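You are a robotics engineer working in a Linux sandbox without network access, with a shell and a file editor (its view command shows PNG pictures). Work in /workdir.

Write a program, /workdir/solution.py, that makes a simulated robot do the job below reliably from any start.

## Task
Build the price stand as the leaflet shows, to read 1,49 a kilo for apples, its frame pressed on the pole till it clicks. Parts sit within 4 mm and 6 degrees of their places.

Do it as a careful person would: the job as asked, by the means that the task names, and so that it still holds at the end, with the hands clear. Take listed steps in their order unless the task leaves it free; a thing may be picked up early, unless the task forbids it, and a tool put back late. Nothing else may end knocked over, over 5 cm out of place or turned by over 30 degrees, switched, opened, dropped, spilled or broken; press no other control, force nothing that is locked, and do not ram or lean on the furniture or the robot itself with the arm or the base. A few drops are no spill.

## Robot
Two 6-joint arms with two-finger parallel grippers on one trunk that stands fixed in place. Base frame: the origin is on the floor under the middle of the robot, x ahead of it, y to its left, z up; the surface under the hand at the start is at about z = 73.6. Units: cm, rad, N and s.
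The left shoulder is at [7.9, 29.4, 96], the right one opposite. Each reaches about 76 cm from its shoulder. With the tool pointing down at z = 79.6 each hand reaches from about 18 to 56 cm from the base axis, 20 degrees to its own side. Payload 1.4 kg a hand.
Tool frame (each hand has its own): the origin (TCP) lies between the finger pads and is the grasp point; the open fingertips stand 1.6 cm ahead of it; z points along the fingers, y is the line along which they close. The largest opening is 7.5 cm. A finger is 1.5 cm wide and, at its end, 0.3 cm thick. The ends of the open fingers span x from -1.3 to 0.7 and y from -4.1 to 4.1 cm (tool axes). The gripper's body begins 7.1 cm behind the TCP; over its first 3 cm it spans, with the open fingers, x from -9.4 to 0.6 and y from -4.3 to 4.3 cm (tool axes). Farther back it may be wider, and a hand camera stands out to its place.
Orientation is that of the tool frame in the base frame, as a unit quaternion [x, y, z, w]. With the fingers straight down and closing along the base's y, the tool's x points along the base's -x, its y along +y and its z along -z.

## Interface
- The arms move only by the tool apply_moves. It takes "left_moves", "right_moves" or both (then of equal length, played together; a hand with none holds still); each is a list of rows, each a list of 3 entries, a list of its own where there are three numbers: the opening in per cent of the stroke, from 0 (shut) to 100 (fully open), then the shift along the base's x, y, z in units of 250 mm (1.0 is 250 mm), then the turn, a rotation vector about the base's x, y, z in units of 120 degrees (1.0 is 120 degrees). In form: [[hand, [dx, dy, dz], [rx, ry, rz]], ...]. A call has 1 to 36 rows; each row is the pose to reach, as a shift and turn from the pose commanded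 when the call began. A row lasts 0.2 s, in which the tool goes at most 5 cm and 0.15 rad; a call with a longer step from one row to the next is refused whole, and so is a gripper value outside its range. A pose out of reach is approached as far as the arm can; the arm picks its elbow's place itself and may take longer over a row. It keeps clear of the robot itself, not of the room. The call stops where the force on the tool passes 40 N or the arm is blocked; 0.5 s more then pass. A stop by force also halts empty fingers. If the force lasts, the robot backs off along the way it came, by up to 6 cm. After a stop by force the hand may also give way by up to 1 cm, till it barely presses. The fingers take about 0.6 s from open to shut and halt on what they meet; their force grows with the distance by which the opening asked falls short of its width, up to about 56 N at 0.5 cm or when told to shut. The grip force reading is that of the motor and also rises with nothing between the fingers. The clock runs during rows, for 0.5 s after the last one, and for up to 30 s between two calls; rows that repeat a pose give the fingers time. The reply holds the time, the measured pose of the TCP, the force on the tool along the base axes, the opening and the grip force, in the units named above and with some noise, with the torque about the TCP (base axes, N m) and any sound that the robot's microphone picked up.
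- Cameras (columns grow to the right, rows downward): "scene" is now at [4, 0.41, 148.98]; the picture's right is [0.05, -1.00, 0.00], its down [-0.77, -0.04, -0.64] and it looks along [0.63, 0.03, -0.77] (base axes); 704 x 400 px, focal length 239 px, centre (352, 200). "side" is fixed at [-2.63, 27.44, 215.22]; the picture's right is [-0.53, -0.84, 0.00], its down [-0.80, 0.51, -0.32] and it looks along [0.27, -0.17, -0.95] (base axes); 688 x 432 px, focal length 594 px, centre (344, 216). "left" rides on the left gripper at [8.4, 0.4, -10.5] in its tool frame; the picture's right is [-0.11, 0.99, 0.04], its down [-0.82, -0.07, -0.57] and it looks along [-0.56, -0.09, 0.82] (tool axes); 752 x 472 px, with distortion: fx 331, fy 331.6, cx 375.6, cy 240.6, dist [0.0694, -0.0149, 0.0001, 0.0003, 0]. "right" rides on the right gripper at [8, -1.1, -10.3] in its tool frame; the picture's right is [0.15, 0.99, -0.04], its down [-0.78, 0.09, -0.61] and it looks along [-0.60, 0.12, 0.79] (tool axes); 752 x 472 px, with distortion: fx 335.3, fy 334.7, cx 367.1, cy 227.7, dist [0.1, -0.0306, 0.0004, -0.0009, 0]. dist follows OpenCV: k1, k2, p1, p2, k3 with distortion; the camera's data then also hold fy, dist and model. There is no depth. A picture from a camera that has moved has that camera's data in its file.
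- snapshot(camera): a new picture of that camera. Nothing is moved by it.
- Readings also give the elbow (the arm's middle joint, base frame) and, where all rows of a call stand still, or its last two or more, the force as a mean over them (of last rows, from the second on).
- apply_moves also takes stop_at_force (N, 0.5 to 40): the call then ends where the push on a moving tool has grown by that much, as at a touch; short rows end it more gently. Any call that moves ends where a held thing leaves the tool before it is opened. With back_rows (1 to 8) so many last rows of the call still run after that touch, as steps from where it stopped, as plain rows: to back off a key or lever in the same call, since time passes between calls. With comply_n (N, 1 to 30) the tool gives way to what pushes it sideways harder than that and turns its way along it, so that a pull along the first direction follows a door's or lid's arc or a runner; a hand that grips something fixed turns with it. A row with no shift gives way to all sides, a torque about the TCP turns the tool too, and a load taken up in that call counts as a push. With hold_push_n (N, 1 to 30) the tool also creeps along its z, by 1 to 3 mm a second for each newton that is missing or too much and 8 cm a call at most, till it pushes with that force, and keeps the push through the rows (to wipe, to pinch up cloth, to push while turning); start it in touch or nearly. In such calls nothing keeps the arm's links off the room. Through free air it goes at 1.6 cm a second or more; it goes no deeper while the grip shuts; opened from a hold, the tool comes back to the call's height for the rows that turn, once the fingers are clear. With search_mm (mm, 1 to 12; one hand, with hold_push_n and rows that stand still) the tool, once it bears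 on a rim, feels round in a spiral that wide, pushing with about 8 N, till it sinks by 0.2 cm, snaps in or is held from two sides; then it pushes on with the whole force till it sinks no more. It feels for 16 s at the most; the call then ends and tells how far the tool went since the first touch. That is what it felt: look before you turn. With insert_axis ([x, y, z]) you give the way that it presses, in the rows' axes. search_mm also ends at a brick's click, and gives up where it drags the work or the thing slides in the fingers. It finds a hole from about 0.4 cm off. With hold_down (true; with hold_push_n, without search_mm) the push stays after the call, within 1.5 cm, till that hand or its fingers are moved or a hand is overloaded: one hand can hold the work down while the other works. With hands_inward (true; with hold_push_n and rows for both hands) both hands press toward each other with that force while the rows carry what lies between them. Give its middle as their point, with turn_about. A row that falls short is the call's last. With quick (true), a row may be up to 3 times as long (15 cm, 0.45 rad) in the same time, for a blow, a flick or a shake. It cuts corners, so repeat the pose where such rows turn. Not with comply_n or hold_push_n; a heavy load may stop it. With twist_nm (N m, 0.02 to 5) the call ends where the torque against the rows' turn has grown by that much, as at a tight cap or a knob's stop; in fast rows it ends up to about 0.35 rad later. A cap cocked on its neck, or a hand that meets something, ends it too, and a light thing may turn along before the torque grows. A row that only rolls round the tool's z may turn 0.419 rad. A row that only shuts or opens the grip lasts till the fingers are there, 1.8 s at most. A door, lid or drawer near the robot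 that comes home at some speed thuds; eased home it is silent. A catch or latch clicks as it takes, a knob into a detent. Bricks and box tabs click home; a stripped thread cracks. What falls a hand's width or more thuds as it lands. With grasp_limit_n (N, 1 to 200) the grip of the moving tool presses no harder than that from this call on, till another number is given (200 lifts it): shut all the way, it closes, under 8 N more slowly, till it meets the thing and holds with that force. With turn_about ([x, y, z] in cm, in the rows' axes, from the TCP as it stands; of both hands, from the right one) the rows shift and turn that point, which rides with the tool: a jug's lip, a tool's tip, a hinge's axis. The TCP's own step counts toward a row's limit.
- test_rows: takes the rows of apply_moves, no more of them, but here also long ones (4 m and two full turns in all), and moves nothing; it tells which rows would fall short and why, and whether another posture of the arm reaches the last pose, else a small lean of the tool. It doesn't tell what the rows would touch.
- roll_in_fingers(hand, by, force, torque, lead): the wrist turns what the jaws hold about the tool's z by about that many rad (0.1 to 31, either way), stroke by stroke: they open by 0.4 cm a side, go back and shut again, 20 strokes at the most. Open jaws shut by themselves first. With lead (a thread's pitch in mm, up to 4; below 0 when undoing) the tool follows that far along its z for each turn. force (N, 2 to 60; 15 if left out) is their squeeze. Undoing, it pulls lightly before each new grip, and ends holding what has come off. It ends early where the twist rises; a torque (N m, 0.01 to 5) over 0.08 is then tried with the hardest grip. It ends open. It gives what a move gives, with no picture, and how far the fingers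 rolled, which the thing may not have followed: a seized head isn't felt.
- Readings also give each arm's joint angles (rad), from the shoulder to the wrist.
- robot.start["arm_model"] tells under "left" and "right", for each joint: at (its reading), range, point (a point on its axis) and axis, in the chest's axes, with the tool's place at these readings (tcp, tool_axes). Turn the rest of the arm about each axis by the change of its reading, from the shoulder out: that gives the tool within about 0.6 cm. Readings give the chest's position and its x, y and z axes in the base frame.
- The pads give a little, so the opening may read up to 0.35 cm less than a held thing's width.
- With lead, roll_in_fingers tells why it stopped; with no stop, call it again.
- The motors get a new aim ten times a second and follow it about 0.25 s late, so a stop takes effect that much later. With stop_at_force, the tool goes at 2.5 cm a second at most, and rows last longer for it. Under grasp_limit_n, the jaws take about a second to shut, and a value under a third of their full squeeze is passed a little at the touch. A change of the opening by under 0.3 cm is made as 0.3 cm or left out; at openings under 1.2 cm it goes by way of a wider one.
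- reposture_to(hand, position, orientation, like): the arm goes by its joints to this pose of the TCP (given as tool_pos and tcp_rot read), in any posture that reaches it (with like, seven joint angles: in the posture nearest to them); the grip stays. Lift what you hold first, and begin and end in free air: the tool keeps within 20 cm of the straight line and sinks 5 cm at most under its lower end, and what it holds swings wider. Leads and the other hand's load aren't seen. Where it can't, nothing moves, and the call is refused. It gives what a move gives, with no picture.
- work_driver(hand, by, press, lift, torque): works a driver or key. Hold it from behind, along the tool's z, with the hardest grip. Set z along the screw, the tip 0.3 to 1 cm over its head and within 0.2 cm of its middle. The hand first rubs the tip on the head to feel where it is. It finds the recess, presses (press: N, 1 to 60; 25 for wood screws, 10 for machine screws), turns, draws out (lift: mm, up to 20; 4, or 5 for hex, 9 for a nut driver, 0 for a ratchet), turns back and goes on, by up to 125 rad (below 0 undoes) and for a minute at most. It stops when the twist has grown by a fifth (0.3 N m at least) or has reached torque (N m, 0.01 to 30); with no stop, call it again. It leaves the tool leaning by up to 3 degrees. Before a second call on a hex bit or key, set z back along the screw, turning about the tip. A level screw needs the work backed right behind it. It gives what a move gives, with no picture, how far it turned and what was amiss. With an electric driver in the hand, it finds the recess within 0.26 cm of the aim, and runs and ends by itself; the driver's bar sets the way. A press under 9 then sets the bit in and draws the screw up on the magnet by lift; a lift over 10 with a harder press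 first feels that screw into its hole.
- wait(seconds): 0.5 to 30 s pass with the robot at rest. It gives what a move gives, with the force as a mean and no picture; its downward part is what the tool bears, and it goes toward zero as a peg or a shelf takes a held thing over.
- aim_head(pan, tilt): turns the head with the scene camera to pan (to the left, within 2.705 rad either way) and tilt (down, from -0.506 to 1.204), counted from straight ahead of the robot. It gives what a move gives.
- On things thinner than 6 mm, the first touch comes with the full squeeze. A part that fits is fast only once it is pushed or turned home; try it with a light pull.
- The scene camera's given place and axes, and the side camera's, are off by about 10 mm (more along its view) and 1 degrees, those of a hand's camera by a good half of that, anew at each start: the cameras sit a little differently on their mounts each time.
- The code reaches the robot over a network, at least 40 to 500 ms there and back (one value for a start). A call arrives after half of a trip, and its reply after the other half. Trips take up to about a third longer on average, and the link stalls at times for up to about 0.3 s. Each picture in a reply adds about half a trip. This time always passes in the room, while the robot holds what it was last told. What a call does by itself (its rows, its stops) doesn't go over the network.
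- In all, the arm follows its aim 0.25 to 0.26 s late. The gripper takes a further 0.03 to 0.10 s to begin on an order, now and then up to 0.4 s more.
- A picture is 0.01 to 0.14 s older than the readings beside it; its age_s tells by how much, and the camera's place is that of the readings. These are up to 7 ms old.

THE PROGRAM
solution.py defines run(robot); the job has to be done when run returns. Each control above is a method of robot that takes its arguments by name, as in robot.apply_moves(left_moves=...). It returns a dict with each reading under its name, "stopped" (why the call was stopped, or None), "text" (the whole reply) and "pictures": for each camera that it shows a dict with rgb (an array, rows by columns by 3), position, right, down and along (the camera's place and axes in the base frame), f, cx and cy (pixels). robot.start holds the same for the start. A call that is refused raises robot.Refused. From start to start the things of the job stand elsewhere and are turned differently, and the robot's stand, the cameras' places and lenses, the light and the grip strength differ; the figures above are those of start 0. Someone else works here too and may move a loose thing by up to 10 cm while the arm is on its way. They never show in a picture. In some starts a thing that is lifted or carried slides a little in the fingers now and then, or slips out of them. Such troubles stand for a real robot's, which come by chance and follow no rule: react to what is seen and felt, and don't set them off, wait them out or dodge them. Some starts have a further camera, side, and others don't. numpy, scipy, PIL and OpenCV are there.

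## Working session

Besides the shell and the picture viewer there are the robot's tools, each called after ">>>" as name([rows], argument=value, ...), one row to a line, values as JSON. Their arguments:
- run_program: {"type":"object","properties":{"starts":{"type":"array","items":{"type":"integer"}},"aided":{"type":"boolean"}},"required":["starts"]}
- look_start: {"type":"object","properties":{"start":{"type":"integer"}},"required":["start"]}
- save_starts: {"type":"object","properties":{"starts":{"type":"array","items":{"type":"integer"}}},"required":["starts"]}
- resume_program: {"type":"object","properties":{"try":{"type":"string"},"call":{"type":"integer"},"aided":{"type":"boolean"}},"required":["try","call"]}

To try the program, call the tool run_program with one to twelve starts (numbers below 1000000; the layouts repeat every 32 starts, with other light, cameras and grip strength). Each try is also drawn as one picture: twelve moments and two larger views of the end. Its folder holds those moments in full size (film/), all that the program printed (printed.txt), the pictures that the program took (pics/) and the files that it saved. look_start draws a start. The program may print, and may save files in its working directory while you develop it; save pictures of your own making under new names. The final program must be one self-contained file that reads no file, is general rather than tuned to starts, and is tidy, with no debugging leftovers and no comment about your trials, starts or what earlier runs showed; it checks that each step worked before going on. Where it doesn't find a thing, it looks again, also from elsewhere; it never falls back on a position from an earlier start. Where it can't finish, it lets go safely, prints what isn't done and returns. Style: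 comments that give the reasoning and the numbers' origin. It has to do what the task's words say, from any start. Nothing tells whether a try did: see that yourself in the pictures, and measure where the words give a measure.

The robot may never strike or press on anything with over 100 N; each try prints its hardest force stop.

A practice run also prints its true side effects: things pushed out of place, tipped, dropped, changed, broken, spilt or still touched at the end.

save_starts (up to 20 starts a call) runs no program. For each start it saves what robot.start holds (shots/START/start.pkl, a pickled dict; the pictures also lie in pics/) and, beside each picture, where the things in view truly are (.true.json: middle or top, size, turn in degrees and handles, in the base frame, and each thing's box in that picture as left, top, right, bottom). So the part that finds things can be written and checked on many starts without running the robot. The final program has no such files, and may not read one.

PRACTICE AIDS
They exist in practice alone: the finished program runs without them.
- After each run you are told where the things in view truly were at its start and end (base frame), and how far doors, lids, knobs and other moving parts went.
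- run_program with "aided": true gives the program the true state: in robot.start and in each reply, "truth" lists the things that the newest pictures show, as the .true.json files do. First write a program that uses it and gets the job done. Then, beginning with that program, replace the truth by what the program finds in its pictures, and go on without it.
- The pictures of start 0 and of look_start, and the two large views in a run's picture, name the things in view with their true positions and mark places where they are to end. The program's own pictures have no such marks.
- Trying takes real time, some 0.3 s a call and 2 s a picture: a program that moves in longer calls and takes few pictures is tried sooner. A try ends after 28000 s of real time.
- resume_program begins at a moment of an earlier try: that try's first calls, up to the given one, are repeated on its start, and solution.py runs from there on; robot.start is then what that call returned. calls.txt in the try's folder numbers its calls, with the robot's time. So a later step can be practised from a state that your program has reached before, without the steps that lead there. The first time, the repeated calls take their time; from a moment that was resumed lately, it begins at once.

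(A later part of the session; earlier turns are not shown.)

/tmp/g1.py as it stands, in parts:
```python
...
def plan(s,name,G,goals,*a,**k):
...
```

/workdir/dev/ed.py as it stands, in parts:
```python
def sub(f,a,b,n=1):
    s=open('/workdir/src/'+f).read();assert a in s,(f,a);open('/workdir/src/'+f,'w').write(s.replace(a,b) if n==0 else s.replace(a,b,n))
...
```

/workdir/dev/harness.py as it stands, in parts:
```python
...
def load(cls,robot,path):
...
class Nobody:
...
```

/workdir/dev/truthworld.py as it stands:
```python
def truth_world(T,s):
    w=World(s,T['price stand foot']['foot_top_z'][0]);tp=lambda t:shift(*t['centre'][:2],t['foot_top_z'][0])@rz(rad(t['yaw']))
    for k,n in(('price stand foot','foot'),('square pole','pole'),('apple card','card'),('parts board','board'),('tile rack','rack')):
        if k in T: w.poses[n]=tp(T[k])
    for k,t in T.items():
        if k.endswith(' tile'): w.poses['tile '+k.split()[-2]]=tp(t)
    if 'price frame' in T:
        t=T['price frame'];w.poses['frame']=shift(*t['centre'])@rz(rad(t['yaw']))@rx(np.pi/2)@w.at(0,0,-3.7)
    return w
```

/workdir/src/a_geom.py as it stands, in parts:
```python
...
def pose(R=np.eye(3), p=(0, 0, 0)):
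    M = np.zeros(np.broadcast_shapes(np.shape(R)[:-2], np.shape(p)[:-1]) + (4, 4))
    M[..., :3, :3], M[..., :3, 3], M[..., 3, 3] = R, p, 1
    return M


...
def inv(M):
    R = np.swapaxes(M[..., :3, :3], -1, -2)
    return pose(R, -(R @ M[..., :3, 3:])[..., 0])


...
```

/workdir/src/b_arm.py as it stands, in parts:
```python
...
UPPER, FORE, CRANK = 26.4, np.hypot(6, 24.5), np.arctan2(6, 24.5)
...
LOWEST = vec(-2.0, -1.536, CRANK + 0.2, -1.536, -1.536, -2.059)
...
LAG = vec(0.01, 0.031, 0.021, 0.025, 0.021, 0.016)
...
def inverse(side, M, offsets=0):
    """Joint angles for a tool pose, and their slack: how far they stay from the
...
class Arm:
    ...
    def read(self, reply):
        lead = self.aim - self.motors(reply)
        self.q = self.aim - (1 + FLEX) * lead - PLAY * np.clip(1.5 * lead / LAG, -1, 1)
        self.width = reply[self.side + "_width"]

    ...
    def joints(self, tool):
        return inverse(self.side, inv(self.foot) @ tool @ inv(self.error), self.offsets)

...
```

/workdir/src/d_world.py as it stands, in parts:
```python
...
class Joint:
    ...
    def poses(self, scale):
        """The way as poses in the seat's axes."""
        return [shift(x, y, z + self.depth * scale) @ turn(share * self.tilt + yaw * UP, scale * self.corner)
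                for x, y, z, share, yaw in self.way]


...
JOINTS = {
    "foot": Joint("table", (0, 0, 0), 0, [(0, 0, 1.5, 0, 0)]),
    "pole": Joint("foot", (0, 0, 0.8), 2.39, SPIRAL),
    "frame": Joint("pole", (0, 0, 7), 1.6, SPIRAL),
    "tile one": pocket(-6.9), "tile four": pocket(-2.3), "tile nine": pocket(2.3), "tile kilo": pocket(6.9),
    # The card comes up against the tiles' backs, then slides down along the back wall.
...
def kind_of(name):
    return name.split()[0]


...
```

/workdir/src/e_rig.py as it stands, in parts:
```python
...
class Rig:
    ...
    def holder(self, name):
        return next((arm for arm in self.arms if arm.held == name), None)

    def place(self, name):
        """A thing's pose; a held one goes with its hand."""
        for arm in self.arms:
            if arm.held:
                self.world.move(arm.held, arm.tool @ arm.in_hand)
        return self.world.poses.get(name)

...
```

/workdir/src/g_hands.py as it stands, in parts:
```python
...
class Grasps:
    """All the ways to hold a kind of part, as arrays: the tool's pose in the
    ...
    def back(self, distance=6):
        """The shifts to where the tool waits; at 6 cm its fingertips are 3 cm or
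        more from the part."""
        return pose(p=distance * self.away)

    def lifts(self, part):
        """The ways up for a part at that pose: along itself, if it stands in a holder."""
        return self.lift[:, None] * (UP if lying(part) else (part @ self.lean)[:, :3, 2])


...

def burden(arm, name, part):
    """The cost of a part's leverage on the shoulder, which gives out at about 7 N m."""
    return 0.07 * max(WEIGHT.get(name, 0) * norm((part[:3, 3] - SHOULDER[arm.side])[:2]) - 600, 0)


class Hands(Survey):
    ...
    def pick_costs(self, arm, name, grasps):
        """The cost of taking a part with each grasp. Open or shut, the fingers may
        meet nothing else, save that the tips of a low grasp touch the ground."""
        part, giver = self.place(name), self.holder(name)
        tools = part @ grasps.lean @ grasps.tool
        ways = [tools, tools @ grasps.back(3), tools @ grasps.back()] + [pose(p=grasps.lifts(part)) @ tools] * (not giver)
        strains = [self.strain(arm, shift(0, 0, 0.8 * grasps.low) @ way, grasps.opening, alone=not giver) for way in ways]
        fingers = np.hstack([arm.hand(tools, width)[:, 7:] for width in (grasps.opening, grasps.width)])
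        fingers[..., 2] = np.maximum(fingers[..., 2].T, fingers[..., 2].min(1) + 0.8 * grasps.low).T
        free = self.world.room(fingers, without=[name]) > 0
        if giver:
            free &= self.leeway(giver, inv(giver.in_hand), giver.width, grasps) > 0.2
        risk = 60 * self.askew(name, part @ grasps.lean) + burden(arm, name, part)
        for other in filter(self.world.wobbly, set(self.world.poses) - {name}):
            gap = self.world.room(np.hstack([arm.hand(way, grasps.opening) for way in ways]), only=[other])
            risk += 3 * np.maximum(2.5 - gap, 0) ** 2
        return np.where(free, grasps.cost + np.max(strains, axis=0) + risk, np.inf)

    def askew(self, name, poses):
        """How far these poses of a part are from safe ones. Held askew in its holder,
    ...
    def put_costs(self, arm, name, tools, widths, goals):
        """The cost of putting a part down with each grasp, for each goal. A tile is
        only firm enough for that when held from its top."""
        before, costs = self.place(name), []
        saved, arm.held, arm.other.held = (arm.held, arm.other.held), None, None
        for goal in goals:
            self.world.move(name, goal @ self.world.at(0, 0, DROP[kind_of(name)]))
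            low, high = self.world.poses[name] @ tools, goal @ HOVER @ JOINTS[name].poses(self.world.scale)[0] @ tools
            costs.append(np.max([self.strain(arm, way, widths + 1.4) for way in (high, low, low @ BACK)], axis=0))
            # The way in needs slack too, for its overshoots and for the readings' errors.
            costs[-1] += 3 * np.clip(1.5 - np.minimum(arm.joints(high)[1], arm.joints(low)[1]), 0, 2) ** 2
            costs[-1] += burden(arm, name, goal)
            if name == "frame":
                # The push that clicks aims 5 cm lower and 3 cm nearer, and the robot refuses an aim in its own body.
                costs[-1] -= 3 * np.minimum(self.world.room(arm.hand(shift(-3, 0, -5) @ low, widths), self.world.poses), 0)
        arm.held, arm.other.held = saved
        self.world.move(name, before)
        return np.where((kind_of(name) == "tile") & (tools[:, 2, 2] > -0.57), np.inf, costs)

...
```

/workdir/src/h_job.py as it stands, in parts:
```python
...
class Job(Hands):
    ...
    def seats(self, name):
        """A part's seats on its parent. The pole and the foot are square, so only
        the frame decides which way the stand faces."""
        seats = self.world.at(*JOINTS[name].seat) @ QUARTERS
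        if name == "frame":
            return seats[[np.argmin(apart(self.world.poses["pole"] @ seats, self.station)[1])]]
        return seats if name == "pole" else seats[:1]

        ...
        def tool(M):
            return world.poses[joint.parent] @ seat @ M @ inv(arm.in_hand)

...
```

```bash
cd /workdir; cat dev/replay.py; cat dev/harness.py; cat dev/quiet.py; ls runs/072_start614 | head -30
```

```text
# offline replay of recorded looks
import glob,json,pickle,sys,time,os
for _f in sorted(glob.glob('/workdir/src/*.py')): exec(compile(open(_f).read(),_f,'exec'))
exec(open('/workdir/dev/harness.py').read());Rig.look=_look
def looks(run):
    d=glob.glob(f'/workdir/runs/{run}*')[0];out={};fh=open(d+'/looks.pkl','rb')
    files=sorted((f for f in glob.glob(d+'/pics/*.png') if not f.split('/')[-1].startswith('000_')),key=lambda f:int(f.split('/')[-1].split('_')[0]))
    calls=[int(l.split()[0]) for l in open(d+'/calls.txt') if 'snapshot' in l];pic=dict(zip(calls[::-1],files[::-1]))
    while True:
        try: r=pickle.load(fh)
        except EOFError: break
        out[r[0]+len(r[2])]=(*r,pic)
    old=dict(pic);o=max(range(4),key=lambda o:sum(v in old.get(r[0]+k+1+o,'').split('/')[-1] for r in out.values() for k,v in enumerate(r[2])))
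    pic.clear();pic.update({n-o:f for n,f in old.items()})
    return out
class Player:
    Refused=Exception;start={}
    def __init__(s,n,pic): s.n=n;s.pic=pic
    def snapshot(s,camera):
        s.n+=1;f=s.pic[s.n];assert camera in f.split('/')[-1],(camera,f);p=json.load(open(f[:-3]+'json'));p['rgb']=cv2.imread(f)[...,::-1]
        return dict(pictures={camera:p})
def state(rec):
    n,b,sides,names,focus,kw,pic=rec;g=load(Job,Player(n,pic),b)
    return g,[getattr(g,s) for s in sides],names,focus
def again(rec):
    g,arms,names,focus=state(rec)
    try: g.look(arms,names,focus,**rec[5])
    except Trouble as e: print('TROUBLE',e)
    return g
import json,re,pickle,os,time,glob,traceback
np.set_printoptions(precision=2,suppress=True,linewidth=200)
exec(open('/workdir/dev/bundle.py').read())
exec(open('/workdir/dev/truthworld.py').read())
class Proxy:
    def __init__(s,r,n=0): s.r=r;s.n=n;s.start=r.start;s.Refused=r.Refused;s.truth={t['name']:t for t in r.start.get('truth',[])};s.verbose=False
    def __getattr__(s,k):
        f=getattr(s.r,k)
        def call(**kw):
            s.n+=1
            try: rep=s.rep=f(**kw)
            except s.Refused as e: print(f'   [{s.n}] {k}: NOTE refused',e);s.n-=1;raise
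            for t in rep.get('truth') or []: s.truth[t['name']]=t
            t=rep.get('text','')
            odd=[l for l in t.split('\n') if l and not re.match(r"(left|right)(_\w+|_mean force|_joint angles| joints allow a turn about the tool's z of):|chest |head pan|t:|truth|taken|stops so far",l)]
            if rep.get('stopped') or odd: print(f'   [{s.n}] {k}: NOTE',odd)
            for side in ('left','right'):
                if rep.get(side+'_joint angles',[1]*7)[3]<0.3: print(f'   [{s.n}] {k}: NOTE elbow',side,rep[side+'_joint angles'][3])
            return rep
        return call
def deg(x): return np.r_[x[:3],np.degrees(x[3:])]
_look=Rig.look
def look(self,arms,names,focus=(),**kw):
    before={n:self.place(n) for n in names};e0={a.side:a.tool for a in arms};d=[round(float(a.doubt),2) for a in arms];t=time.time();self.last=None
    with open('looks.pkl','ab') as fh: pickle.dump((self.robot.n,dumps(self),[a.side for a in arms],names,focus,kw),fh)
    try: r=_look(self,arms,names,focus,**kw)
    finally:
        f=self.last
        if f is not None:
            print(f' look[{self.robot.n}] {"+".join(a.side[0] for a in arms)} doubt{d} {time.time()-t:.1f}s S{self.shares}',' '.join(f'{n.split()[-1]}:'+'/'.join(f'{f.quality(n,v)[0]:.2f}' for v in f.views) for n in names),
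              *[f'd{a.side[0]}{deg(twist(inv(e0[a.side])@a.tool))}' for a in arms],*[f'd_{n}{deg(twist(inv(before[n])@self.place(n)))}' for n in focus])
            for v in f.views: cv2.imwrite(f'k{self.robot.n:03d}{v[0]}.jpg',draw(f,v,2,True)[...,::-1],[1,88])
    return r
Rig.look=look
import sys,types
_m=sys.modules['sol']=types.ModuleType('sol')
for _k,_v in list(globals().items()):
    if isinstance(_v,type) and _v.__module__==__name__: _v.__module__='sol';setattr(_m,_k,_v)
def dumps(g):
    r,last,sh=g.robot,getattr(g,'last',None),g.world.shapes;g.robot=g.left.robot=g.right.robot=g.last=g.world.shapes=None
    vs=[a.view for a in g.arms];g.left.view=g.right.view=None
    b=pickle.dumps((r.n,g.__dict__));g.left.view,g.right.view=vs;g.robot=g.left.robot=g.right.robot=r;g.last=last;g.world.shapes=sh
    return b
def save(g,tag):
    open(f'state_{tag}.pkl','wb').write(dumps(g));print(f'== checkpoint {tag} at call {g.robot.n}')
def load(cls,robot,path):
    n,d=pickle.loads(open(path,'rb').read() if isinstance(path,str) else path);g=cls.__new__(cls);g.__dict__=d
    g.robot=g.left.robot=g.right.robot=Proxy(robot,n);g.world.shapes=World(g.world.scale,0).shapes
    g.left.other,g.right.other=g.right,g.left;g.__dict__.setdefault("reserve",0)
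    for a in g.arms:
        for k,v in dict(sightings=[],foot=np.eye(4),usual=np.eye(4),offsets=np.zeros(6)).items(): a.__dict__.setdefault(k,v)
    for k,(p,s,seat) in g.world.rests.items():
        for S in (ON_TABLE,ENTERED,SEATED,LYING,STANDING):
            if tuple(s)==S: g.world.rests[k]=(p,S,seat)
    return g
def resume(robot,run,n):
    "state as it was before the look that began after call n"
    fh=open(glob.glob(f'/workdir/runs/{run}*')[0]+'/looks.pkl','rb')
    while True:
        r=pickle.load(fh)
        if r[0]==n: break
    g=load(Job,robot,r[1]);return g,[getattr(g,s) for s in r[2]],r[3],r[4]
_follow=Arm.follow
def follow(self,path,*a):
    q0=self.q.copy();lag=self.lag.copy();r=_follow(self,path,*a)
    with open('moves.pkl','ab') as fh: pickle.dump((self.robot.n,self.side,q0,np.array(path),self.q.copy(),self.aim.copy(),lag,self.held),fh)
    d=deg(twist(inv(forward(self.side,path[-1]))@forward(self.side,self.q)))
    print(f'   mv[{self.robot.n}] {self.side[0]} {sys._getframe(1).f_code.co_name} {apart(forward(self.side,q0),forward(self.side,path[-1]))[0]:.1f} miss',(forward(self.side,self.q)-forward(self.side,path[-1]))[:3,3],'q',np.round(1000*(self.q-path[-1])).astype(int),'F',self.robot.rep[self.side+'_ft_force'],*(['w%.2f'%self.width] if len(path)==1 else []))
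    return r
Arm.follow=follow
def states(run):
    fh=open(glob.glob(f'/workdir/runs/{run}*')[0]+'/looks.pkl','rb');out={}
    while True:
        try: r=pickle.load(fh)
        except EOFError: return out
        out[r[0]]=r
class Nobody:
    Refused=Exception;start={}
def offline(run,n=None):
    S=states(run);g=load(Job,Nobody(),S[max(k for k in S if n is None or k<=n)][1])
    for a in g.arms: a.__dict__.setdefault('load',0)
    return g

def moves(run):
    fh=open(glob.glob(f'/workdir/runs/{run}*')[0]+'/moves.pkl','rb');out=[]
    while True:
        try: out.append(pickle.load(fh))
        except EOFError: return out

def checkpoint(robot,pattern):
    for path in glob.glob(f'/workdir/runs/{pattern}'):
        g=load(Job,robot,path)
        if all(np.abs(a.motors(robot.start)-a.q).max()<0.012 for a in g.arms):
            print(path)
            for a in g.arms: a.reset(robot.start)
            return g

def note(self,*a):
    if a[0]=="mark": return save(self,a[1].split()[-1])
    if len(a)==4 and np.shape(a[1])==(4,4): print('    cand',a[0],a[1][:3,3],'yaw %.0f up %.2f col %.2f edge %.2f'%(np.degrees(yaw_of(a[1])),a[1][2,2],a[2],a[3]))
    else: print(*[deg(x) if np.shape(x)==(6,) else np.round(x,2) if not isinstance(x,str) else x for x in a])
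    if a[0]=='=====': save(self,'before_'+a[1].split()[-1]);print('time %.0f'%(time.time()-T0))
T0=time.time()
Survey.note=note
_seek=Survey.seek
def seek(self,views,v,name,*a):
    t=time.time();r=_seek(self,views,v,name,*a);print(f' seek[{self.robot.n}]',name,v,r,'%.1fs'%(time.time()-t),self.world.rests.get(name,[0])[0])
    if name in('tile 6',) or len(views)==1 and (v!='scene' or 'tile one' in self.world.poses):
        f=self.scene([n for n in self.world.poses if not self.holder(n)],views);f.match(2)
        for k in views: cv2.imwrite(f'k{self.robot.n:03d}s{k[0]}.jpg',draw(f,k,2,True)[...,::-1],[1,88])
    return r
Survey.seek=seek
_figure=Survey.figure
def figure(self,views,v,name):
    r=_figure(self,views,v,name);print(' figure',name,v,r);return r
Survey.figure=figure
def run(robot):
    g=Job(Proxy(robot));g.build();save(g,'end');print('time %.0f'%(time.time()-T0),'calls',g.robot.n)
_run=run
def run(robot):
    out=sys.stdout
    with open('log.txt','w',buffering=1) as sys.stdout:
        try: _run(robot)
        except BaseException: traceback.print_exc(file=sys.stdout);print('CRASH',traceback.format_exc()[-300:],file=out)
    sys.stdout=out
calls.txt
film
film.png
k008l.jpg
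k010r.jpg
k010sl.jpg
k010sr.jpg
k010ss.jpg
k013l.jpg
k015l.jpg
k018l.jpg
k024l.jpg
k027l.jpg
k034l.jpg
k036l.jpg
k038l.jpg
k040l.jpg
k044l.jpg
k049l.jpg
k049r.jpg
k052l.jpg
k052r.jpg
k059l.jpg
k059r.jpg
k067l.jpg
k067r.jpg
k070r.jpg
k072r.jpg
k075r.jpg
k081r.jpg
```

```bash
cd /workdir; cat > dev/slk.py <<'E'
# chosen pick grasps of recorded runs, with their least slack
import sys
exec(open('/workdir/dev/replay.py').read())
for d in sorted(sum([glob.glob(f'/workdir/runs/{r}*') for r in sys.argv[1:]],[])):
    out=[]
    for name in list(JOINTS)[1:]:
        f=f'{d}/state_before_{name.split()[-1]}.pkl'
        if not os.path.exists(f): continue
        g=load(Job,Nobody(),f);g.daring=0
        if g.holder(name): continue
        gr=Grasps(g.world,kind_of(name));goals=g.world.poses[JOINTS[name].parent]@g.seats(name)
        p=g.plan(name,gr,goals,tries=6)
        if not p: out.append(name.split()[-1]+':X');continue
        c,arm,i=p;part=g.place(name);t=part@gr.lean[i]@gr.tool[i]
        s=[float(arm.joints(M)[1]) for M in (t,pose(p=gr.lifts(part)[i])@t,t@gr.back()[i])]
        out.append('%s:%s%d c%.0f s%.1f/%.1f/%.1f'%(name.split()[-1],arm.side[0],i,c,*s))
    print(d[-12:],' '.join(out),flush=True)
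E
python3 dev/slk.py 072 > /tmp/slk0.txt; cat /tmp/slk0.txt
```

```text
072_start607 pole:l387 c4 s8.1/7.3/8.9 frame:l16 c8 s14.0/14.0/14.1 one:r16 c2 s7.5/6.6/5.8 four:r40 c3 s4.2/3.4/2.9 nine:r40 c2 s9.0/8.1/7.4 kilo:r19 c4 s2.0/1.1/0.5 card:l277 c3 s9.6/7.8/8.2
072_start608 pole:l397 c4 s11.9/10.7/9.0 frame:l15 c8 s11.2/11.2/11.2 one:r34 c3 s5.9/5.9/4.9 four:r34 c2 s6.7/6.7/5.7 nine:r37 c2 s13.9/11.4/10.0 kilo:r37 c2 s8.3/7.6/7.4 card:l542 c3 s5.6/3.8/2.8
072_start609 pole:l386 c2 s10.4/9.5/11.5 frame:l15 c7 s14.0/13.5/13.3 one:r40 c2 s11.0/9.9/8.7 nine:r40 c2 s3.5/3.0/2.3 kilo:r13 c2 s12.1/12.2/11.5 card:l282 c3 s3.6/1.7/1.8
072_start614 pole:l386 c2 s11.5/10.6/13.0 frame:r93 c8 s3.3/3.1/2.7 one:l5 c5 s2.6/2.0/3.7 four:l54 c8 s2.3/2.1/4.4 nine:l7 c2 s7.8/6.9/7.4 kilo:l4 c2 s4.1/3.6/4.6 card:l543 c7 s1.8/0.6/0.3
072_start615 pole:l393 c6 s13.7/12.8/13.5 frame:r26 c8 s11.0/10.6/9.9 one:r13 c2 s7.8/7.1/6.5 four:r40 c3 s2.9/2.2/1.8 nine:r40 c2 s7.4/6.5/5.9 kilo:r41 c5 s3.4/3.0/2.6 card:l548 c5 s2.8/2.1/1.2
072_start618 
072_start619 pole:l27 c2 s10.2/9.3/9.1 frame:l555 c13 s2.5/2.4/2.0 one:r10 c2 s15.1/12.9/11.5 four:r10 c2 s10.1/9.2/8.8 nine:r10 c2 s6.6/6.5/6.0 kilo:r7 c2 s6.8/6.7/5.3 card:l282 c4 s5.3/1.7/0.7
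072_start623 pole:l390 c4 s12.9/11.9/12.5 frame:l90 c8 s15.6/15.1/16.4 one:r7 c2 s8.0/7.2/7.9 four:r43 c3 s7.6/6.8/5.5 nine:l2 c6 s1.6/1.2/2.0 kilo:r1 c3 s16.4/17.0/14.7 card:l342 c7 s5.5/3.6/4.8
072_start625 pole:l386 c2 s7.8/7.0/9.3 frame:r164 c11 s2.3/2.3/7.0 one:r46 c2 s9.4/9.4/10.8 four:r46 c2 s9.9/9.9/11.0 nine:l4 c2 s11.5/10.6/13.1 kilo:l4 c3 s9.3/8.4/10.7 card:l857 c14 s1.4/0.5/0.2
072_start627 pole:l185 c10 s2.2/2.1/1.9 frame:l15 c8 s10.7/10.2/9.5 one:r40 c2 s14.1/11.8/10.4 four:r37 c2 s10.6/9.5/9.3 nine:r37 c2 s8.4/7.5/7.6 kilo:r34 c3 s5.2/4.2/5.0 card:l282 c3 s4.9/3.1/3.3
072_start628 pole:l386 c2 s17.1/16.0/17.5 frame:l47 c8 s19.3/18.7/18.8 one:r13 c2 s11.1/11.1/10.5 four:r10 c2 s5.7/4.8/4.3 nine:r13 c2 s3.4/3.5/3.5 kilo:r13 c3 s2.8/1.8/1.1 card:l477 c7 s4.5/2.5/3.9
072_start638 pole:l381 c4 s14.2/13.5/16.9 one:r13 c2 s12.5/11.4/10.7 four:r10 c2 s6.7/5.8/5.4 nine:r13 c2 s7.7/7.7/7.7 kilo:r13 c2 s5.5/4.4/3.7 card:l856 c15 s3.2/2.2/1.8
```

```bash
cd /workdir; cat src/b_arm.py
```

```text
# ------------------------------------------------------------------ the arms
# Link lengths and joint ranges are those of robot.start["arm_model"], counted
# from the upright arm: base turn, shoulder, elbow, wrist pitch, yaw and roll.

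SHOULDER = {"left": vec(6, 30, 96), "right": vec(6, -30, 96)}
UPPER, FORE, CRANK = 26.4, np.hypot(6, 24.5), np.arctan2(6, 24.5)
WRIST, TCP = 7.4, vec(4.4, 0, 16.63)
LOWEST = vec(-2.0, -1.536, CRANK + 0.2, -1.536, -1.536, -2.059)
HIGHEST = vec(2.0, 2.059, 3.054, 1.536, 1.536, 2.059)
STROKE = 7.5
DOWN, QUARTERS = ry(np.pi), rz(np.arange(4) * np.pi / 2)
# Each joint is a spring with dry friction: it rests about LAG short of its aim,
# and cannot step less than STICK. SPRING is its stiffness in N cm per rad.
LAG = vec(0.01, 0.031, 0.021, 0.025, 0.021, 0.016)
STICK = 0.004
SPRING = vec(8000, 8000, 8000, 1000, 1000, 1000)
# The readings are the motors'. By the cameras, a link trails its motor by FLEX of
# the motor's own lag, and by PLAY where gravity doesn't take the backlash up.
FLEX, PLAY = 0.07, vec(0.0025, 0, 0, 0.001, 0.0015, 0.0015)
# What the readings may be off by, at the tool; measured against the cameras.
READING = vec(0.6, 0.6, 0.6, 0.04, 0.04, 0.04)
# Most of that stems from fixed offsets, about this large, of the six joints, the
# tool and the arm's foot. SCATTER is the rest, which changes with the posture.
OFFSETS = np.r_[0.01, 0.01, 0.01, 0.02, 0.02, 0.02, READING / 4, 0.4, 0.4, 0.4]
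SCATTER = vec(0.3, 0.3, 0.3, 0.008, 0.008, 0.008)


class Trouble(Exception):
    """A step did not work; the text tells why."""


def links(side, q):
    """Poses of upper arm, forearm, wrist link and tool."""
    a, b, c, d, e, f = np.moveaxis(q, -1, 0)
    upper = shift(*SHOULDER[side]) @ rz(a) @ shift(2, 0, 0) @ ry(b)
    fore = upper @ shift(0, 0, UPPER) @ ry(c)
    wrist = fore @ shift(-6, 0, 24.5) @ ry(d)
    return upper, fore, wrist, wrist @ shift(0, 0, WRIST) @ rx(e) @ rz(f) @ shift(*TCP)


def forward(side, q):
    return links(side, q)[3]


def inverse(side, M, offsets=0):
    """Joint angles for a tool pose, and their slack: how far they stay from the
    joints' ends and from the stretched arm, in cm of the tool's way."""
    x, y, z = np.moveaxis(M[..., :3, 3] - M[..., :3, :3] @ TCP - SHOULDER[side], -1, 0)
    a = np.arctan2(y, x)
    N = rz(-a) @ M
    pitch = np.arctan2(N[..., 0, 2], N[..., 2, 2]) % (2 * np.pi)
    out, up = np.hypot(x, y) - 2 - WRIST * np.sin(pitch), z - WRIST * np.cos(pitch)
    bend = np.arccos(np.clip((out ** 2 + up ** 2 - UPPER ** 2 - FORE ** 2) / (2 * UPPER * FORE), -1, 1))
    b = np.arctan2(out, up) - np.arctan2(FORE * np.sin(bend), UPPER + FORE * np.cos(bend))
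    q = np.stack([a, b, bend + CRANK, pitch - b - bend - CRANK, -np.arcsin(np.clip(N[..., 1, 2], -1, 1)),
                  np.arctan2(N[..., 1, 0], N[..., 1, 1])], axis=-1) - offsets
    room = 20 * (np.minimum(q - LOWEST, HIGHEST - q) - LAG)
    room[..., 2] = np.minimum(UPPER + FORE - 0.3 - np.hypot(out, up), 20 * (HIGHEST[2] - q[..., 2]))
    return q, room.min(-1)


def friction(q):
    """The shoulder's friction grows with the arm's leverage on it."""
    return vec(1, 0.65 + 0.63 * max(np.sin(q[1]), -0.2), 1, 1, 1, 1)


def finger_corners(width):
    """One finger as two convex pieces, measured in the hand camera's pictures:
    x, thickness behind the pad and z in the tool's axes."""
    waist = [[0.76, 0, -1.4], [0.76, 0.62, -1.4], [-2.9, 0, -1.4], [-2.9, 0.4, -1.4]]
    tip = [[x, y, 1.57] for x in (-0.55, 0.55) for y in (0, 0.28)] + [[-1.8, 0, 0.15], [-1.8, 0.3, 0.15]]
    root = [[0.92, 2.1, -5.1], [0.8, 2.4, -7], [0.8, 0, -7], [-6.6, 0, -7], [-6.6, 1.5, -7]]
    return [np.array(piece + waist) + [0, width / 2, 0] for piece in (tip, root)]


# Balls (x, y, z, radius) that cover the links, sized from the head camera's
# pictures with up to 1 cm to spare. A finger's y counts from its pad.
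SHOULDER_BALL = [[2, 0, 0, 5.8]]
LINK_BALLS = [[[0, 0, 13, 5], [0, 0, 20, 5.5]],
              [[-2, 0, 0, 7.5], [-6, 0, 7, 5.5], [-6, 0, 13, 5], [-6, 0, 19, 5]],
              [[0, 0, 0, 5.5], [0, 0, WRIST, 5], [-4.3, 0, WRIST, 5.2]]]
BODY_BALLS = [[-4.4, 0, -13, 4.5]] + [[x, y, -9.6, 3.2] for x in (-1.8, -7) for y in (-2, 2)]
FINGER_BALLS = [[0.3, 0.1, 1.35, 0.27], [-0.35, 0.1, 1.35, 0.27], [0.3, 0.15, 0.5, 0.35], [-1.1, 0.1, 0.5, 0.35],
                [0.3, 0.25, -0.6, 0.4], [-0.9, 0.2, -0.6, 0.4], [-2, 0.2, -0.6, 0.4],
                [0.3, 0.45, -2, 0.55], [-1.2, 0.4, -2, 0.55], [-2.7, 0.4, -2, 0.55], [-4, 0.5, -2, 0.55],
                [0, 0.8, -3.6, 0.85], [-1.7, 0.7, -3.6, 0.85], [-3.5, 0.6, -3.6, 0.85], [-5.5, 0.8, -3.6, 0.85],
                [-0.4, 1.3, -5.7, 1.3], [-2.8, 1.2, -5.7, 1.3], [-5, 1.1, -5.7, 1.3], [-7.5, 1.1, -5.7, 1.2],
                [-0.8, 1.2, -8, 1.7], [-4.2, 1.2, -8, 1.7], [-7.5, 1.2, -8, 1.7]]


def placed(M, balls):
    balls = np.asarray(balls, float)
    centres = apply(M, balls[:, :3])
    return np.concatenate([centres, np.broadcast_to(balls[:, 3:], centres.shape[:-1] + (1,))], axis=-1)


class Arm:
    """One arm: what it was told, where it reads to be and where it truly is."""

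    def __init__(self, robot, side):
        self.robot, self.side = robot, side
        self.aim, self.opening = self.motors(robot.start), STROKE
        self.read(robot.start)
        self.lag = np.array([-LAG, LAG])    # for moving down and up; learned as it goes
        self.mount = self.given_mount = inv(forward(side, self.q)) @ camera_pose(robot.start["pictures"][side])
        self.forget()
        self.held, self.in_hand = None, None    # a part's name, and its pose in the tool's axes
        self.grasp = None                   # the tool's planned pose in that part's axes
        self.firm = None                    # the opening at which it was gripped
        self.load = 0                       # that part's weight, N
        self.setbacks = 0                   # the troubles since it was gripped
        self.view = None                    # its camera's last picture
        self.other = None                   # the other arm
        self.heard = ""                     # the sounds during its moves since the last grasp

    def forget(self):
        """Takes the readings for true again."""
        self.foot, self.offsets = np.eye(4), np.zeros(6)
        self.error = self.usual = np.eye(4)     # the tool's own offset, in this posture and on the whole
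        self.checked = None                     # the read pose at which the true one was last seen
        self.sightings = []                     # joint angles, and what they told of the offsets

    def snapshot(self):
        self.view = View(self.robot.snapshot(camera=self.side)["pictures"][self.side])
        return self.view

    def motors(self, reply):
        R = Rotation.from_quat(reply[self.side + "_tcp_rot"]).as_matrix()
        return inverse(self.side, pose(R, reply[self.side + "_tool_pos"]))[0]

    def read(self, reply):
        lead = self.aim - self.motors(reply)
        self.q = self.aim - (1 + FLEX) * lead - PLAY * np.clip(1.5 * lead / LAG, -1, 1)
        self.width = reply[self.side + "_width"]

    def true(self, q):
        return self.foot @ forward(self.side, q + self.offsets) @ self.error

    @property
    def tool(self):
        return self.true(self.q)

    @property
    def camera(self):
        return self.tool @ self.mount

    @property
    def doubt(self):
        """How much of the readings' error may be new since it was last seen."""
        if self.checked is None:
            return 2.0      # at first the things' places are as unsure
        distance, angle = apart(self.checked, forward(self.side, self.q))
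        return min(0.2 + distance / 25 + angle / 0.8, 1.0)

    def seen_at(self, camera, checked):
        """Notes where pictures put the hand's camera. If that was checked against
        other things, the fixed offsets are fitted anew to all postures so far."""
        tool, read = camera @ inv(self.mount), forward(self.side, self.q)
        if checked:
            joints = twist(inv(read) @ forward(self.side, self.q + 1e-4 * np.eye(6))).T / 1e-4
            rows = np.c_[np.c_[joints, np.eye(6), adjoint(inv(read))[:, :3]] * OFFSETS, twist(inv(read) @ tool)]
            self.sightings = [s for s in self.sightings if norm(s[0] - self.q) > 0.3] + [(self.q, rows / SCATTER[:, None])]
            rows = np.vstack([rows for _, rows in self.sightings] + [np.eye(15, 16)])
            fitted = OFFSETS * np.linalg.lstsq(rows[:, :-1], rows[:, -1], rcond=None)[0]
            self.offsets, self.usual, self.foot, self.checked = fitted[:6], untwist(fitted[6:12]), shift(*fitted[12:]), read
        self.error = inv(self.foot @ forward(self.side, self.q + self.offsets)) @ tool

    def squared(self):
        """The held part's pose in the tool, put flat between the pads."""
        off = inv(self.in_hand @ self.grasp)
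        return inv(self.grasp @ shift(off[0, 3], 0, off[2, 3]) @ ry(np.arctan2(off[0, 2], off[2, 2])))

    def joints(self, tool):
        return inverse(self.side, inv(self.foot) @ tool @ inv(self.error), self.offsets)

    def hand(self, tool, width, load=()):
        """The hand's balls at a tool pose, with those of a load in the tool's axes."""
        lens = apply(self.mount, [0, 0, -0.8])
        parts = [placed(tool, [*BODY_BALLS, [*lens, 2.6], [*(lens + [0, 0, -10]) / 2, 1.5], *load])]
        parts += [placed(tool @ shift(0, s * width / 2, 0), np.array(FINGER_BALLS) * [1, s, 1, 1]) for s in (1, -1)]
        return np.concatenate(parts, axis=-2)

    def balls(self, q, width, load=()):
        """Nine balls for the links, seven for the hand's body, then the rest."""
        *arm, tool = (self.foot @ M for M in links(self.side, q + self.offsets))
        parts = [placed(M, balls) for M, balls in zip(arm, LINK_BALLS)]
        return np.concatenate(parts + [self.hand(tool @ self.error, width, load)], axis=-2)

    def send(self, aims):
        """Plays joint aims as rows, split where they would be too long."""
        aims = np.clip(aims, LOWEST + 0.003, HIGHEST - 0.003)
        while len(aims):
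            rows = [self.aim]
            for aim in aims:
                distance, angle = apart(forward(self.side, rows[-1]), forward(self.side, aim))
                rows += list(np.linspace(rows[-1], aim, int(max(distance / 4.2, angle / 0.13)) + 2)[1:])
            start, goals = forward(self.side, self.aim), forward(self.side, np.array(rows[1:37]))
            shifts, turns = (goals - start)[:, :3, 3] / 25, twist(goals @ inv(start))[:, 3:] / rad(120)
            moves = [[100 * self.opening / STROKE, s.tolist(), t.tolist()] for s, t in zip(shifts, turns)]
            reply = self.robot.apply_moves(**{self.side + "_moves": moves})
            self.aim, aims = rows[:37][-1], rows[37:]
            self.heard += str(reply.get("heard", ""))
            self.read(reply)
            if reply["stopped"] or "out of reach" in reply["text"] or reply[self.side + "_joint angles"][3] < CRANK:
                short = reply["stopped"] or np.abs(self.aim - self.q).max() > 0.2
                self.reset(reply)
                self.other.reset(reply)
                if short:
                    raise Trouble(f"the {self.side} arm was stopped ({reply['stopped'] or 'out of reach'})")

    def reset(self, reply):
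        """A stop, or a row that falls short, changes the poses from which both
        arms' rows count. So the present pose is commanded outright. An elbow that
        is bent the wrong way only comes back by way of the straight arm."""
        aims = [np.clip(self.motors(reply), LOWEST + 0.01, HIGHEST - 0.01)]
        if reply[self.side + "_joint angles"][3] < CRANK:
            base, shoulder, _, *wrist = aims[0]
            aims = [vec(base, shoulder - 0.1, CRANK + bend, *wrist) for bend in (0, 0.25)]
        for self.aim in aims:
            M = forward(self.side, self.aim)
            with contextlib.suppress(self.robot.Refused):
                reply = self.robot.reposture_to(hand=self.side, position=M[:3, 3].tolist(), like=reply[self.side + "_joint angles"],
                                                orientation=Rotation.from_matrix(M[:3, :3]).as_quat().tolist())
        self.read(reply)

    def bend(self, q, force):
        """How far the aims must lead for the tool to push upward with that force."""
        levers = (forward(self.side, q + 1e-4 * np.eye(6)) - forward(self.side, q))[:, 2, 3] / 1e-4
        return (1 + FLEX) * force * levers / SPRING

    def skid(self):
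        """Which way the held part's lower end slides for each cm that the arm is
        sent on after that has touched down, since the wrist gives most."""
        way = ((self.true(self.q + self.bend(self.q, 0.1)) - self.tool) @ self.in_hand)[:3, 3]
        return way / way[2] - UP

    def follow(self, path, free=True):
        """Takes the joints along a path. Each aim leads by its joint's lag, and a
        joint with next to nothing to do is left stuck. A move through free air
        shows the lags anew."""
        aims, at, way = [], self.q.copy(), np.zeros(6, int)
        lag = self.lag * friction(at)
        lead = np.clip(self.aim - at - self.bend(at, self.load), *(0.7 * lag + 0.3 * lag[::-1]))
        for q in path:
            moves = np.abs(q - at) > 0.75 * STICK
            rising = (q > at).astype(int)
            extra = 0.2 * (2 * rising - 1) * np.abs(self.bend(q, self.load))    # a load adds friction
            lead = np.where(moves, self.lag[rising, range(6)] * friction(q) + extra, lead)
            if not aims:    # take up the slack first, so that all joints start together
                aims.append(at + 0.8 * lead + self.bend(at, self.load))
            at, way = np.where(moves, q, at), np.where(moves, 2 * rising - 1, way)
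            aims.append(at + lead + self.bend(q, self.load))
        self.send(aims + aims[-1:])
        if free and apart(forward(self.side, self.q), forward(self.side, at))[0] > 3:
            raise Trouble(f"the {self.side} arm didn't get where it was sent")
        if free and self.load < 3:
            for j in np.flatnonzero(way):
                self.lag[int(way[j] > 0), j] += 0.25 * np.clip(at[j] - self.q[j], -0.015, 0.015)
            self.lag = np.clip(self.lag, [-1.7 * LAG, 0.4 * LAG], [-0.4 * LAG, 1.7 * LAG])

    def press(self, force):
        """Pushes straight down with that force and lets up again."""
        bend, lag = self.bend(self.q, -force), self.lag * friction(self.q)
        lead = np.where(np.abs(bend) > STICK, lag[(bend > 0).astype(int), range(6)], lag.mean(0))
        self.send([self.q + lead + share * bend for share in (0, 0.25, 0.5, 0.75, 1, 1, 1, 1, 0.5)]
                  + [self.q + lag.mean(0)] * 2)

    def travel(self, corners):
        """Goes straight in joint space from corner to corner, easing in and out."""
        path = []
        for a, b in zip([self.q] + corners, corners):
            poses = forward(self.side, np.linspace(a, b, 9))
            distance, angle = apart(poses[:-1], poses[1:])
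            n = int(np.maximum(distance / 2.5, angle / 0.09).sum()) + 2
            path += [a + (b - a) * (1 - np.cos(np.pi * k / n)) / 2 for k in range(1, n + 1)]
        self.follow(path)
        if self.doubt > 0.9:
            self.error = self.usual

    def trace(self, corners, step, free=False):
        """Moves the true tool along straight lines from pose to pose. It pauses at
        each, since the trailing joints would cut the corner."""
        path, slack = self.joints(np.array([M for a, b in zip([self.tool] + corners, corners)
                                            for M in [*straight(a, b, step), b, b, b]][:-3]))
        if slack[-1] < -0.8:
            raise Trouble(f"the {self.side} hand can't reach that far")
        self.follow(path, free)

    def line(self, *corners, step=1.0):
        """Straight moves through free air."""
        self.trace(list(corners), step, free=True)

    def settle(self, tool, tolerance, at=np.eye(4)):
        """Brings the tool within a tolerance: three lengths and three angles, of
        the pose `at` that rides on it. Stuck joints stay put exactly, so each try
        moves only the set of joints that promises the least miss, counting 2 mrad
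        of scatter for every joint that moves."""
        for _ in range(5):
            back = inv(self.tool @ at)
            miss = twist(back @ tool @ at) / tolerance
            if norm(miss) < 1:
                return
            J = (twist(back @ self.true(self.q + 1e-4 * np.eye(6)) @ at) / tolerance).T / 1e-4
            options = [(miss @ miss, np.zeros(6))]
            for chosen in map(np.array, itertools.product((False, True), repeat=6)):
                step = np.zeros(6)
                step[chosen] = np.linalg.lstsq(J[:, chosen], miss, rcond=None)[0]
                inside = (self.q + step > LOWEST + LAG) & (self.q + step < HIGHEST - LAG)
                if np.all((np.abs(step) > STICK)[chosen]) and np.all(inside[chosen]):
                    options.append((np.sum((J @ step - miss) ** 2) + np.sum((0.002 * J[:, chosen]) ** 2), step))
            step = min(options, key=FIRST)[1]
            if not step.any():
                return
            before, goal = self.tool, self.true(self.q + step)
            self.follow([self.q + step])
            if apart(before, goal)[0] > 0.6 + 3 * apart(before, self.tool)[0]:      # something is in the way
                return

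    def grip(self, opening):
        self.opening = float(np.clip(opening, 0, STROKE))
        self.follow([self.q])
        self.send([self.aim])       # the fingers may begin late; a row that is theirs alone waits for them


def camera_pose(picture):
    U, _, V = np.linalg.svd(np.stack([picture[k] for k in ("right", "down", "along")], axis=1))
    return pose(U @ V, picture["position"])
```

```bash
cd /workdir; cp -r src dev/src_072b; python3 - <<'E'
exec(open('/workdir/dev/ed.py').read())
sub('b_arm.py','''def inverse(side, M, offsets=0):
    """Joint angles for a tool pose, and their slack: how far they stay from the
    joints' ends and from the stretched arm, in cm of the tool's way."""''','''def inverse(side, M, offsets=0, least_bend=0):
    """Joint angles for a tool pose, and their slack: how far they stay from the
    joints' ends and from the stretched arm, in cm of the tool's way."""''')
sub('b_arm.py','(2 * UPPER * FORE), -1, 1))','(2 * UPPER * FORE), -1, np.cos(least_bend)))')
sub('b_arm.py','''    def joints(self, tool):
        return inverse(self.side, inv(self.foot) @ tool @ inv(self.error), self.offsets)''','''    def joints(self, tool):
        """The elbow stays a little bent, so the tool falls short of a pose too far out."""
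        return inverse(self.side, inv(self.foot) @ tool @ inv(self.error), self.offsets, (LOWEST + LAG + self.offsets)[2] - CRANK)''')
sub('g_hands.py','''def burden(arm, name, part):''','''def cramp(arm, ways, wanted):
    """The cost of too little slack for overshoots and for the readings' errors."""
    return 3 * np.clip(wanted - np.min([arm.joints(way)[1] for way in ways], axis=0), 0, 2) ** 2


def burden(arm, name, part):''')
sub('g_hands.py','''            # The way in needs slack too, for its overshoots and for the readings' errors.
            costs[-1] += 3 * np.clip(1.5 - np.minimum(arm.joints(high)[1], arm.joints(low)[1]), 0, 2) ** 2
            costs[-1] += burden(arm, name, goal)
''','''            costs[-1] += cramp(arm, (high, low), 1.5) + burden(arm, name, goal)
''')
sub('g_hands.py','''        risk = 60 * self.askew(name, part @ grasps.lean) + burden(arm, name, part)
''','''        risk = 60 * self.askew(name, part @ grasps.lean) + cramp(arm, ways[::3], 1.1) + burden(arm, name, part)
''')
E
grep -n "inverse(" src/*.py; python3 dev/slk.py 072 > /tmp/slk1.txt; diff /tmp/slk0.txt /tmp/slk1.txt; dev/build.sh dev/harness.py dev/quiet.py
```

```text
src/b_arm.py:45:def inverse(side, M, offsets=0, least_bend=0):
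src/b_arm.py:129:        return inverse(self.side, pose(R, reply[self.side + "_tool_pos"]))[0]
src/b_arm.py:175:        return inverse(self.side, inv(self.foot) @ tool @ inv(self.error), self.offsets, (LOWEST + LAG + self.offsets)[2] - CRANK)
4,5c4,5
< 072_start614 pole:l386 c2 s11.5/10.6/13.0 frame:r93 c8 s3.3/3.1/2.7 one:l5 c5 s2.6/2.0/3.7 four:l54 c8 s2.3/2.1/4.4 nine:l7 c2 s7.8/6.9/7.4 kilo:l4 c2 s4.1/3.6/4.6 card:l543 c7 s1.8/0.6/0.3
< 072_start615 pole:l393 c6 s13.7/12.8/13.5 frame:r26 c8 s11.0/10.6/9.9 one:r13 c2 s7.8/7.1/6.5 four:r40 c3 s2.9/2.2/1.8 nine:r40 c2 s7.4/6.5/5.9 kilo:r41 c5 s3.4/3.0/2.6 card:l548 c5 s2.8/2.1/1.2
---
> 072_start614 pole:l386 c2 s11.5/10.6/13.0 frame:r93 c8 s3.3/3.1/2.7 one:l5 c5 s2.6/2.0/3.7 four:l54 c8 s2.3/2.1/4.4 nine:l7 c2 s7.8/6.9/7.4 kilo:l4 c2 s4.1/3.6/4.6 card:l543 c8 s1.8/0.6/0.3
> 072_start615 pole:l393 c6 s13.7/12.8/13.5 frame:r26 c8 s11.0/10.6/9.9 one:r13 c2 s7.8/7.1/6.5 four:r40 c3 s2.9/2.2/1.8 nine:r40 c2 s7.4/6.5/5.9 kilo:r41 c4 s3.4/3.0/2.6 card:l548 c5 s2.8/2.1/1.2
9c9
< 072_start625 pole:l386 c2 s7.8/7.0/9.3 frame:r164 c11 s2.3/2.3/7.0 one:r46 c2 s9.4/9.4/10.8 four:r46 c2 s9.9/9.9/11.0 nine:l4 c2 s11.5/10.6/13.1 kilo:l4 c3 s9.3/8.4/10.7 card:l857 c14 s1.4/0.5/0.2
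---
> 072_start625 pole:l386 c2 s7.8/7.0/9.3 frame:r164 c11 s2.3/2.3/7.0 one:r46 c2 s9.4/9.4/10.8 four:r46 c2 s9.9/9.9/11.0 nine:l4 c2 s11.5/10.6/13.1 kilo:l4 c3 s9.3/8.4/10.7 card:l856 c14 s4.2/3.2/3.8
2530 solution.py
```

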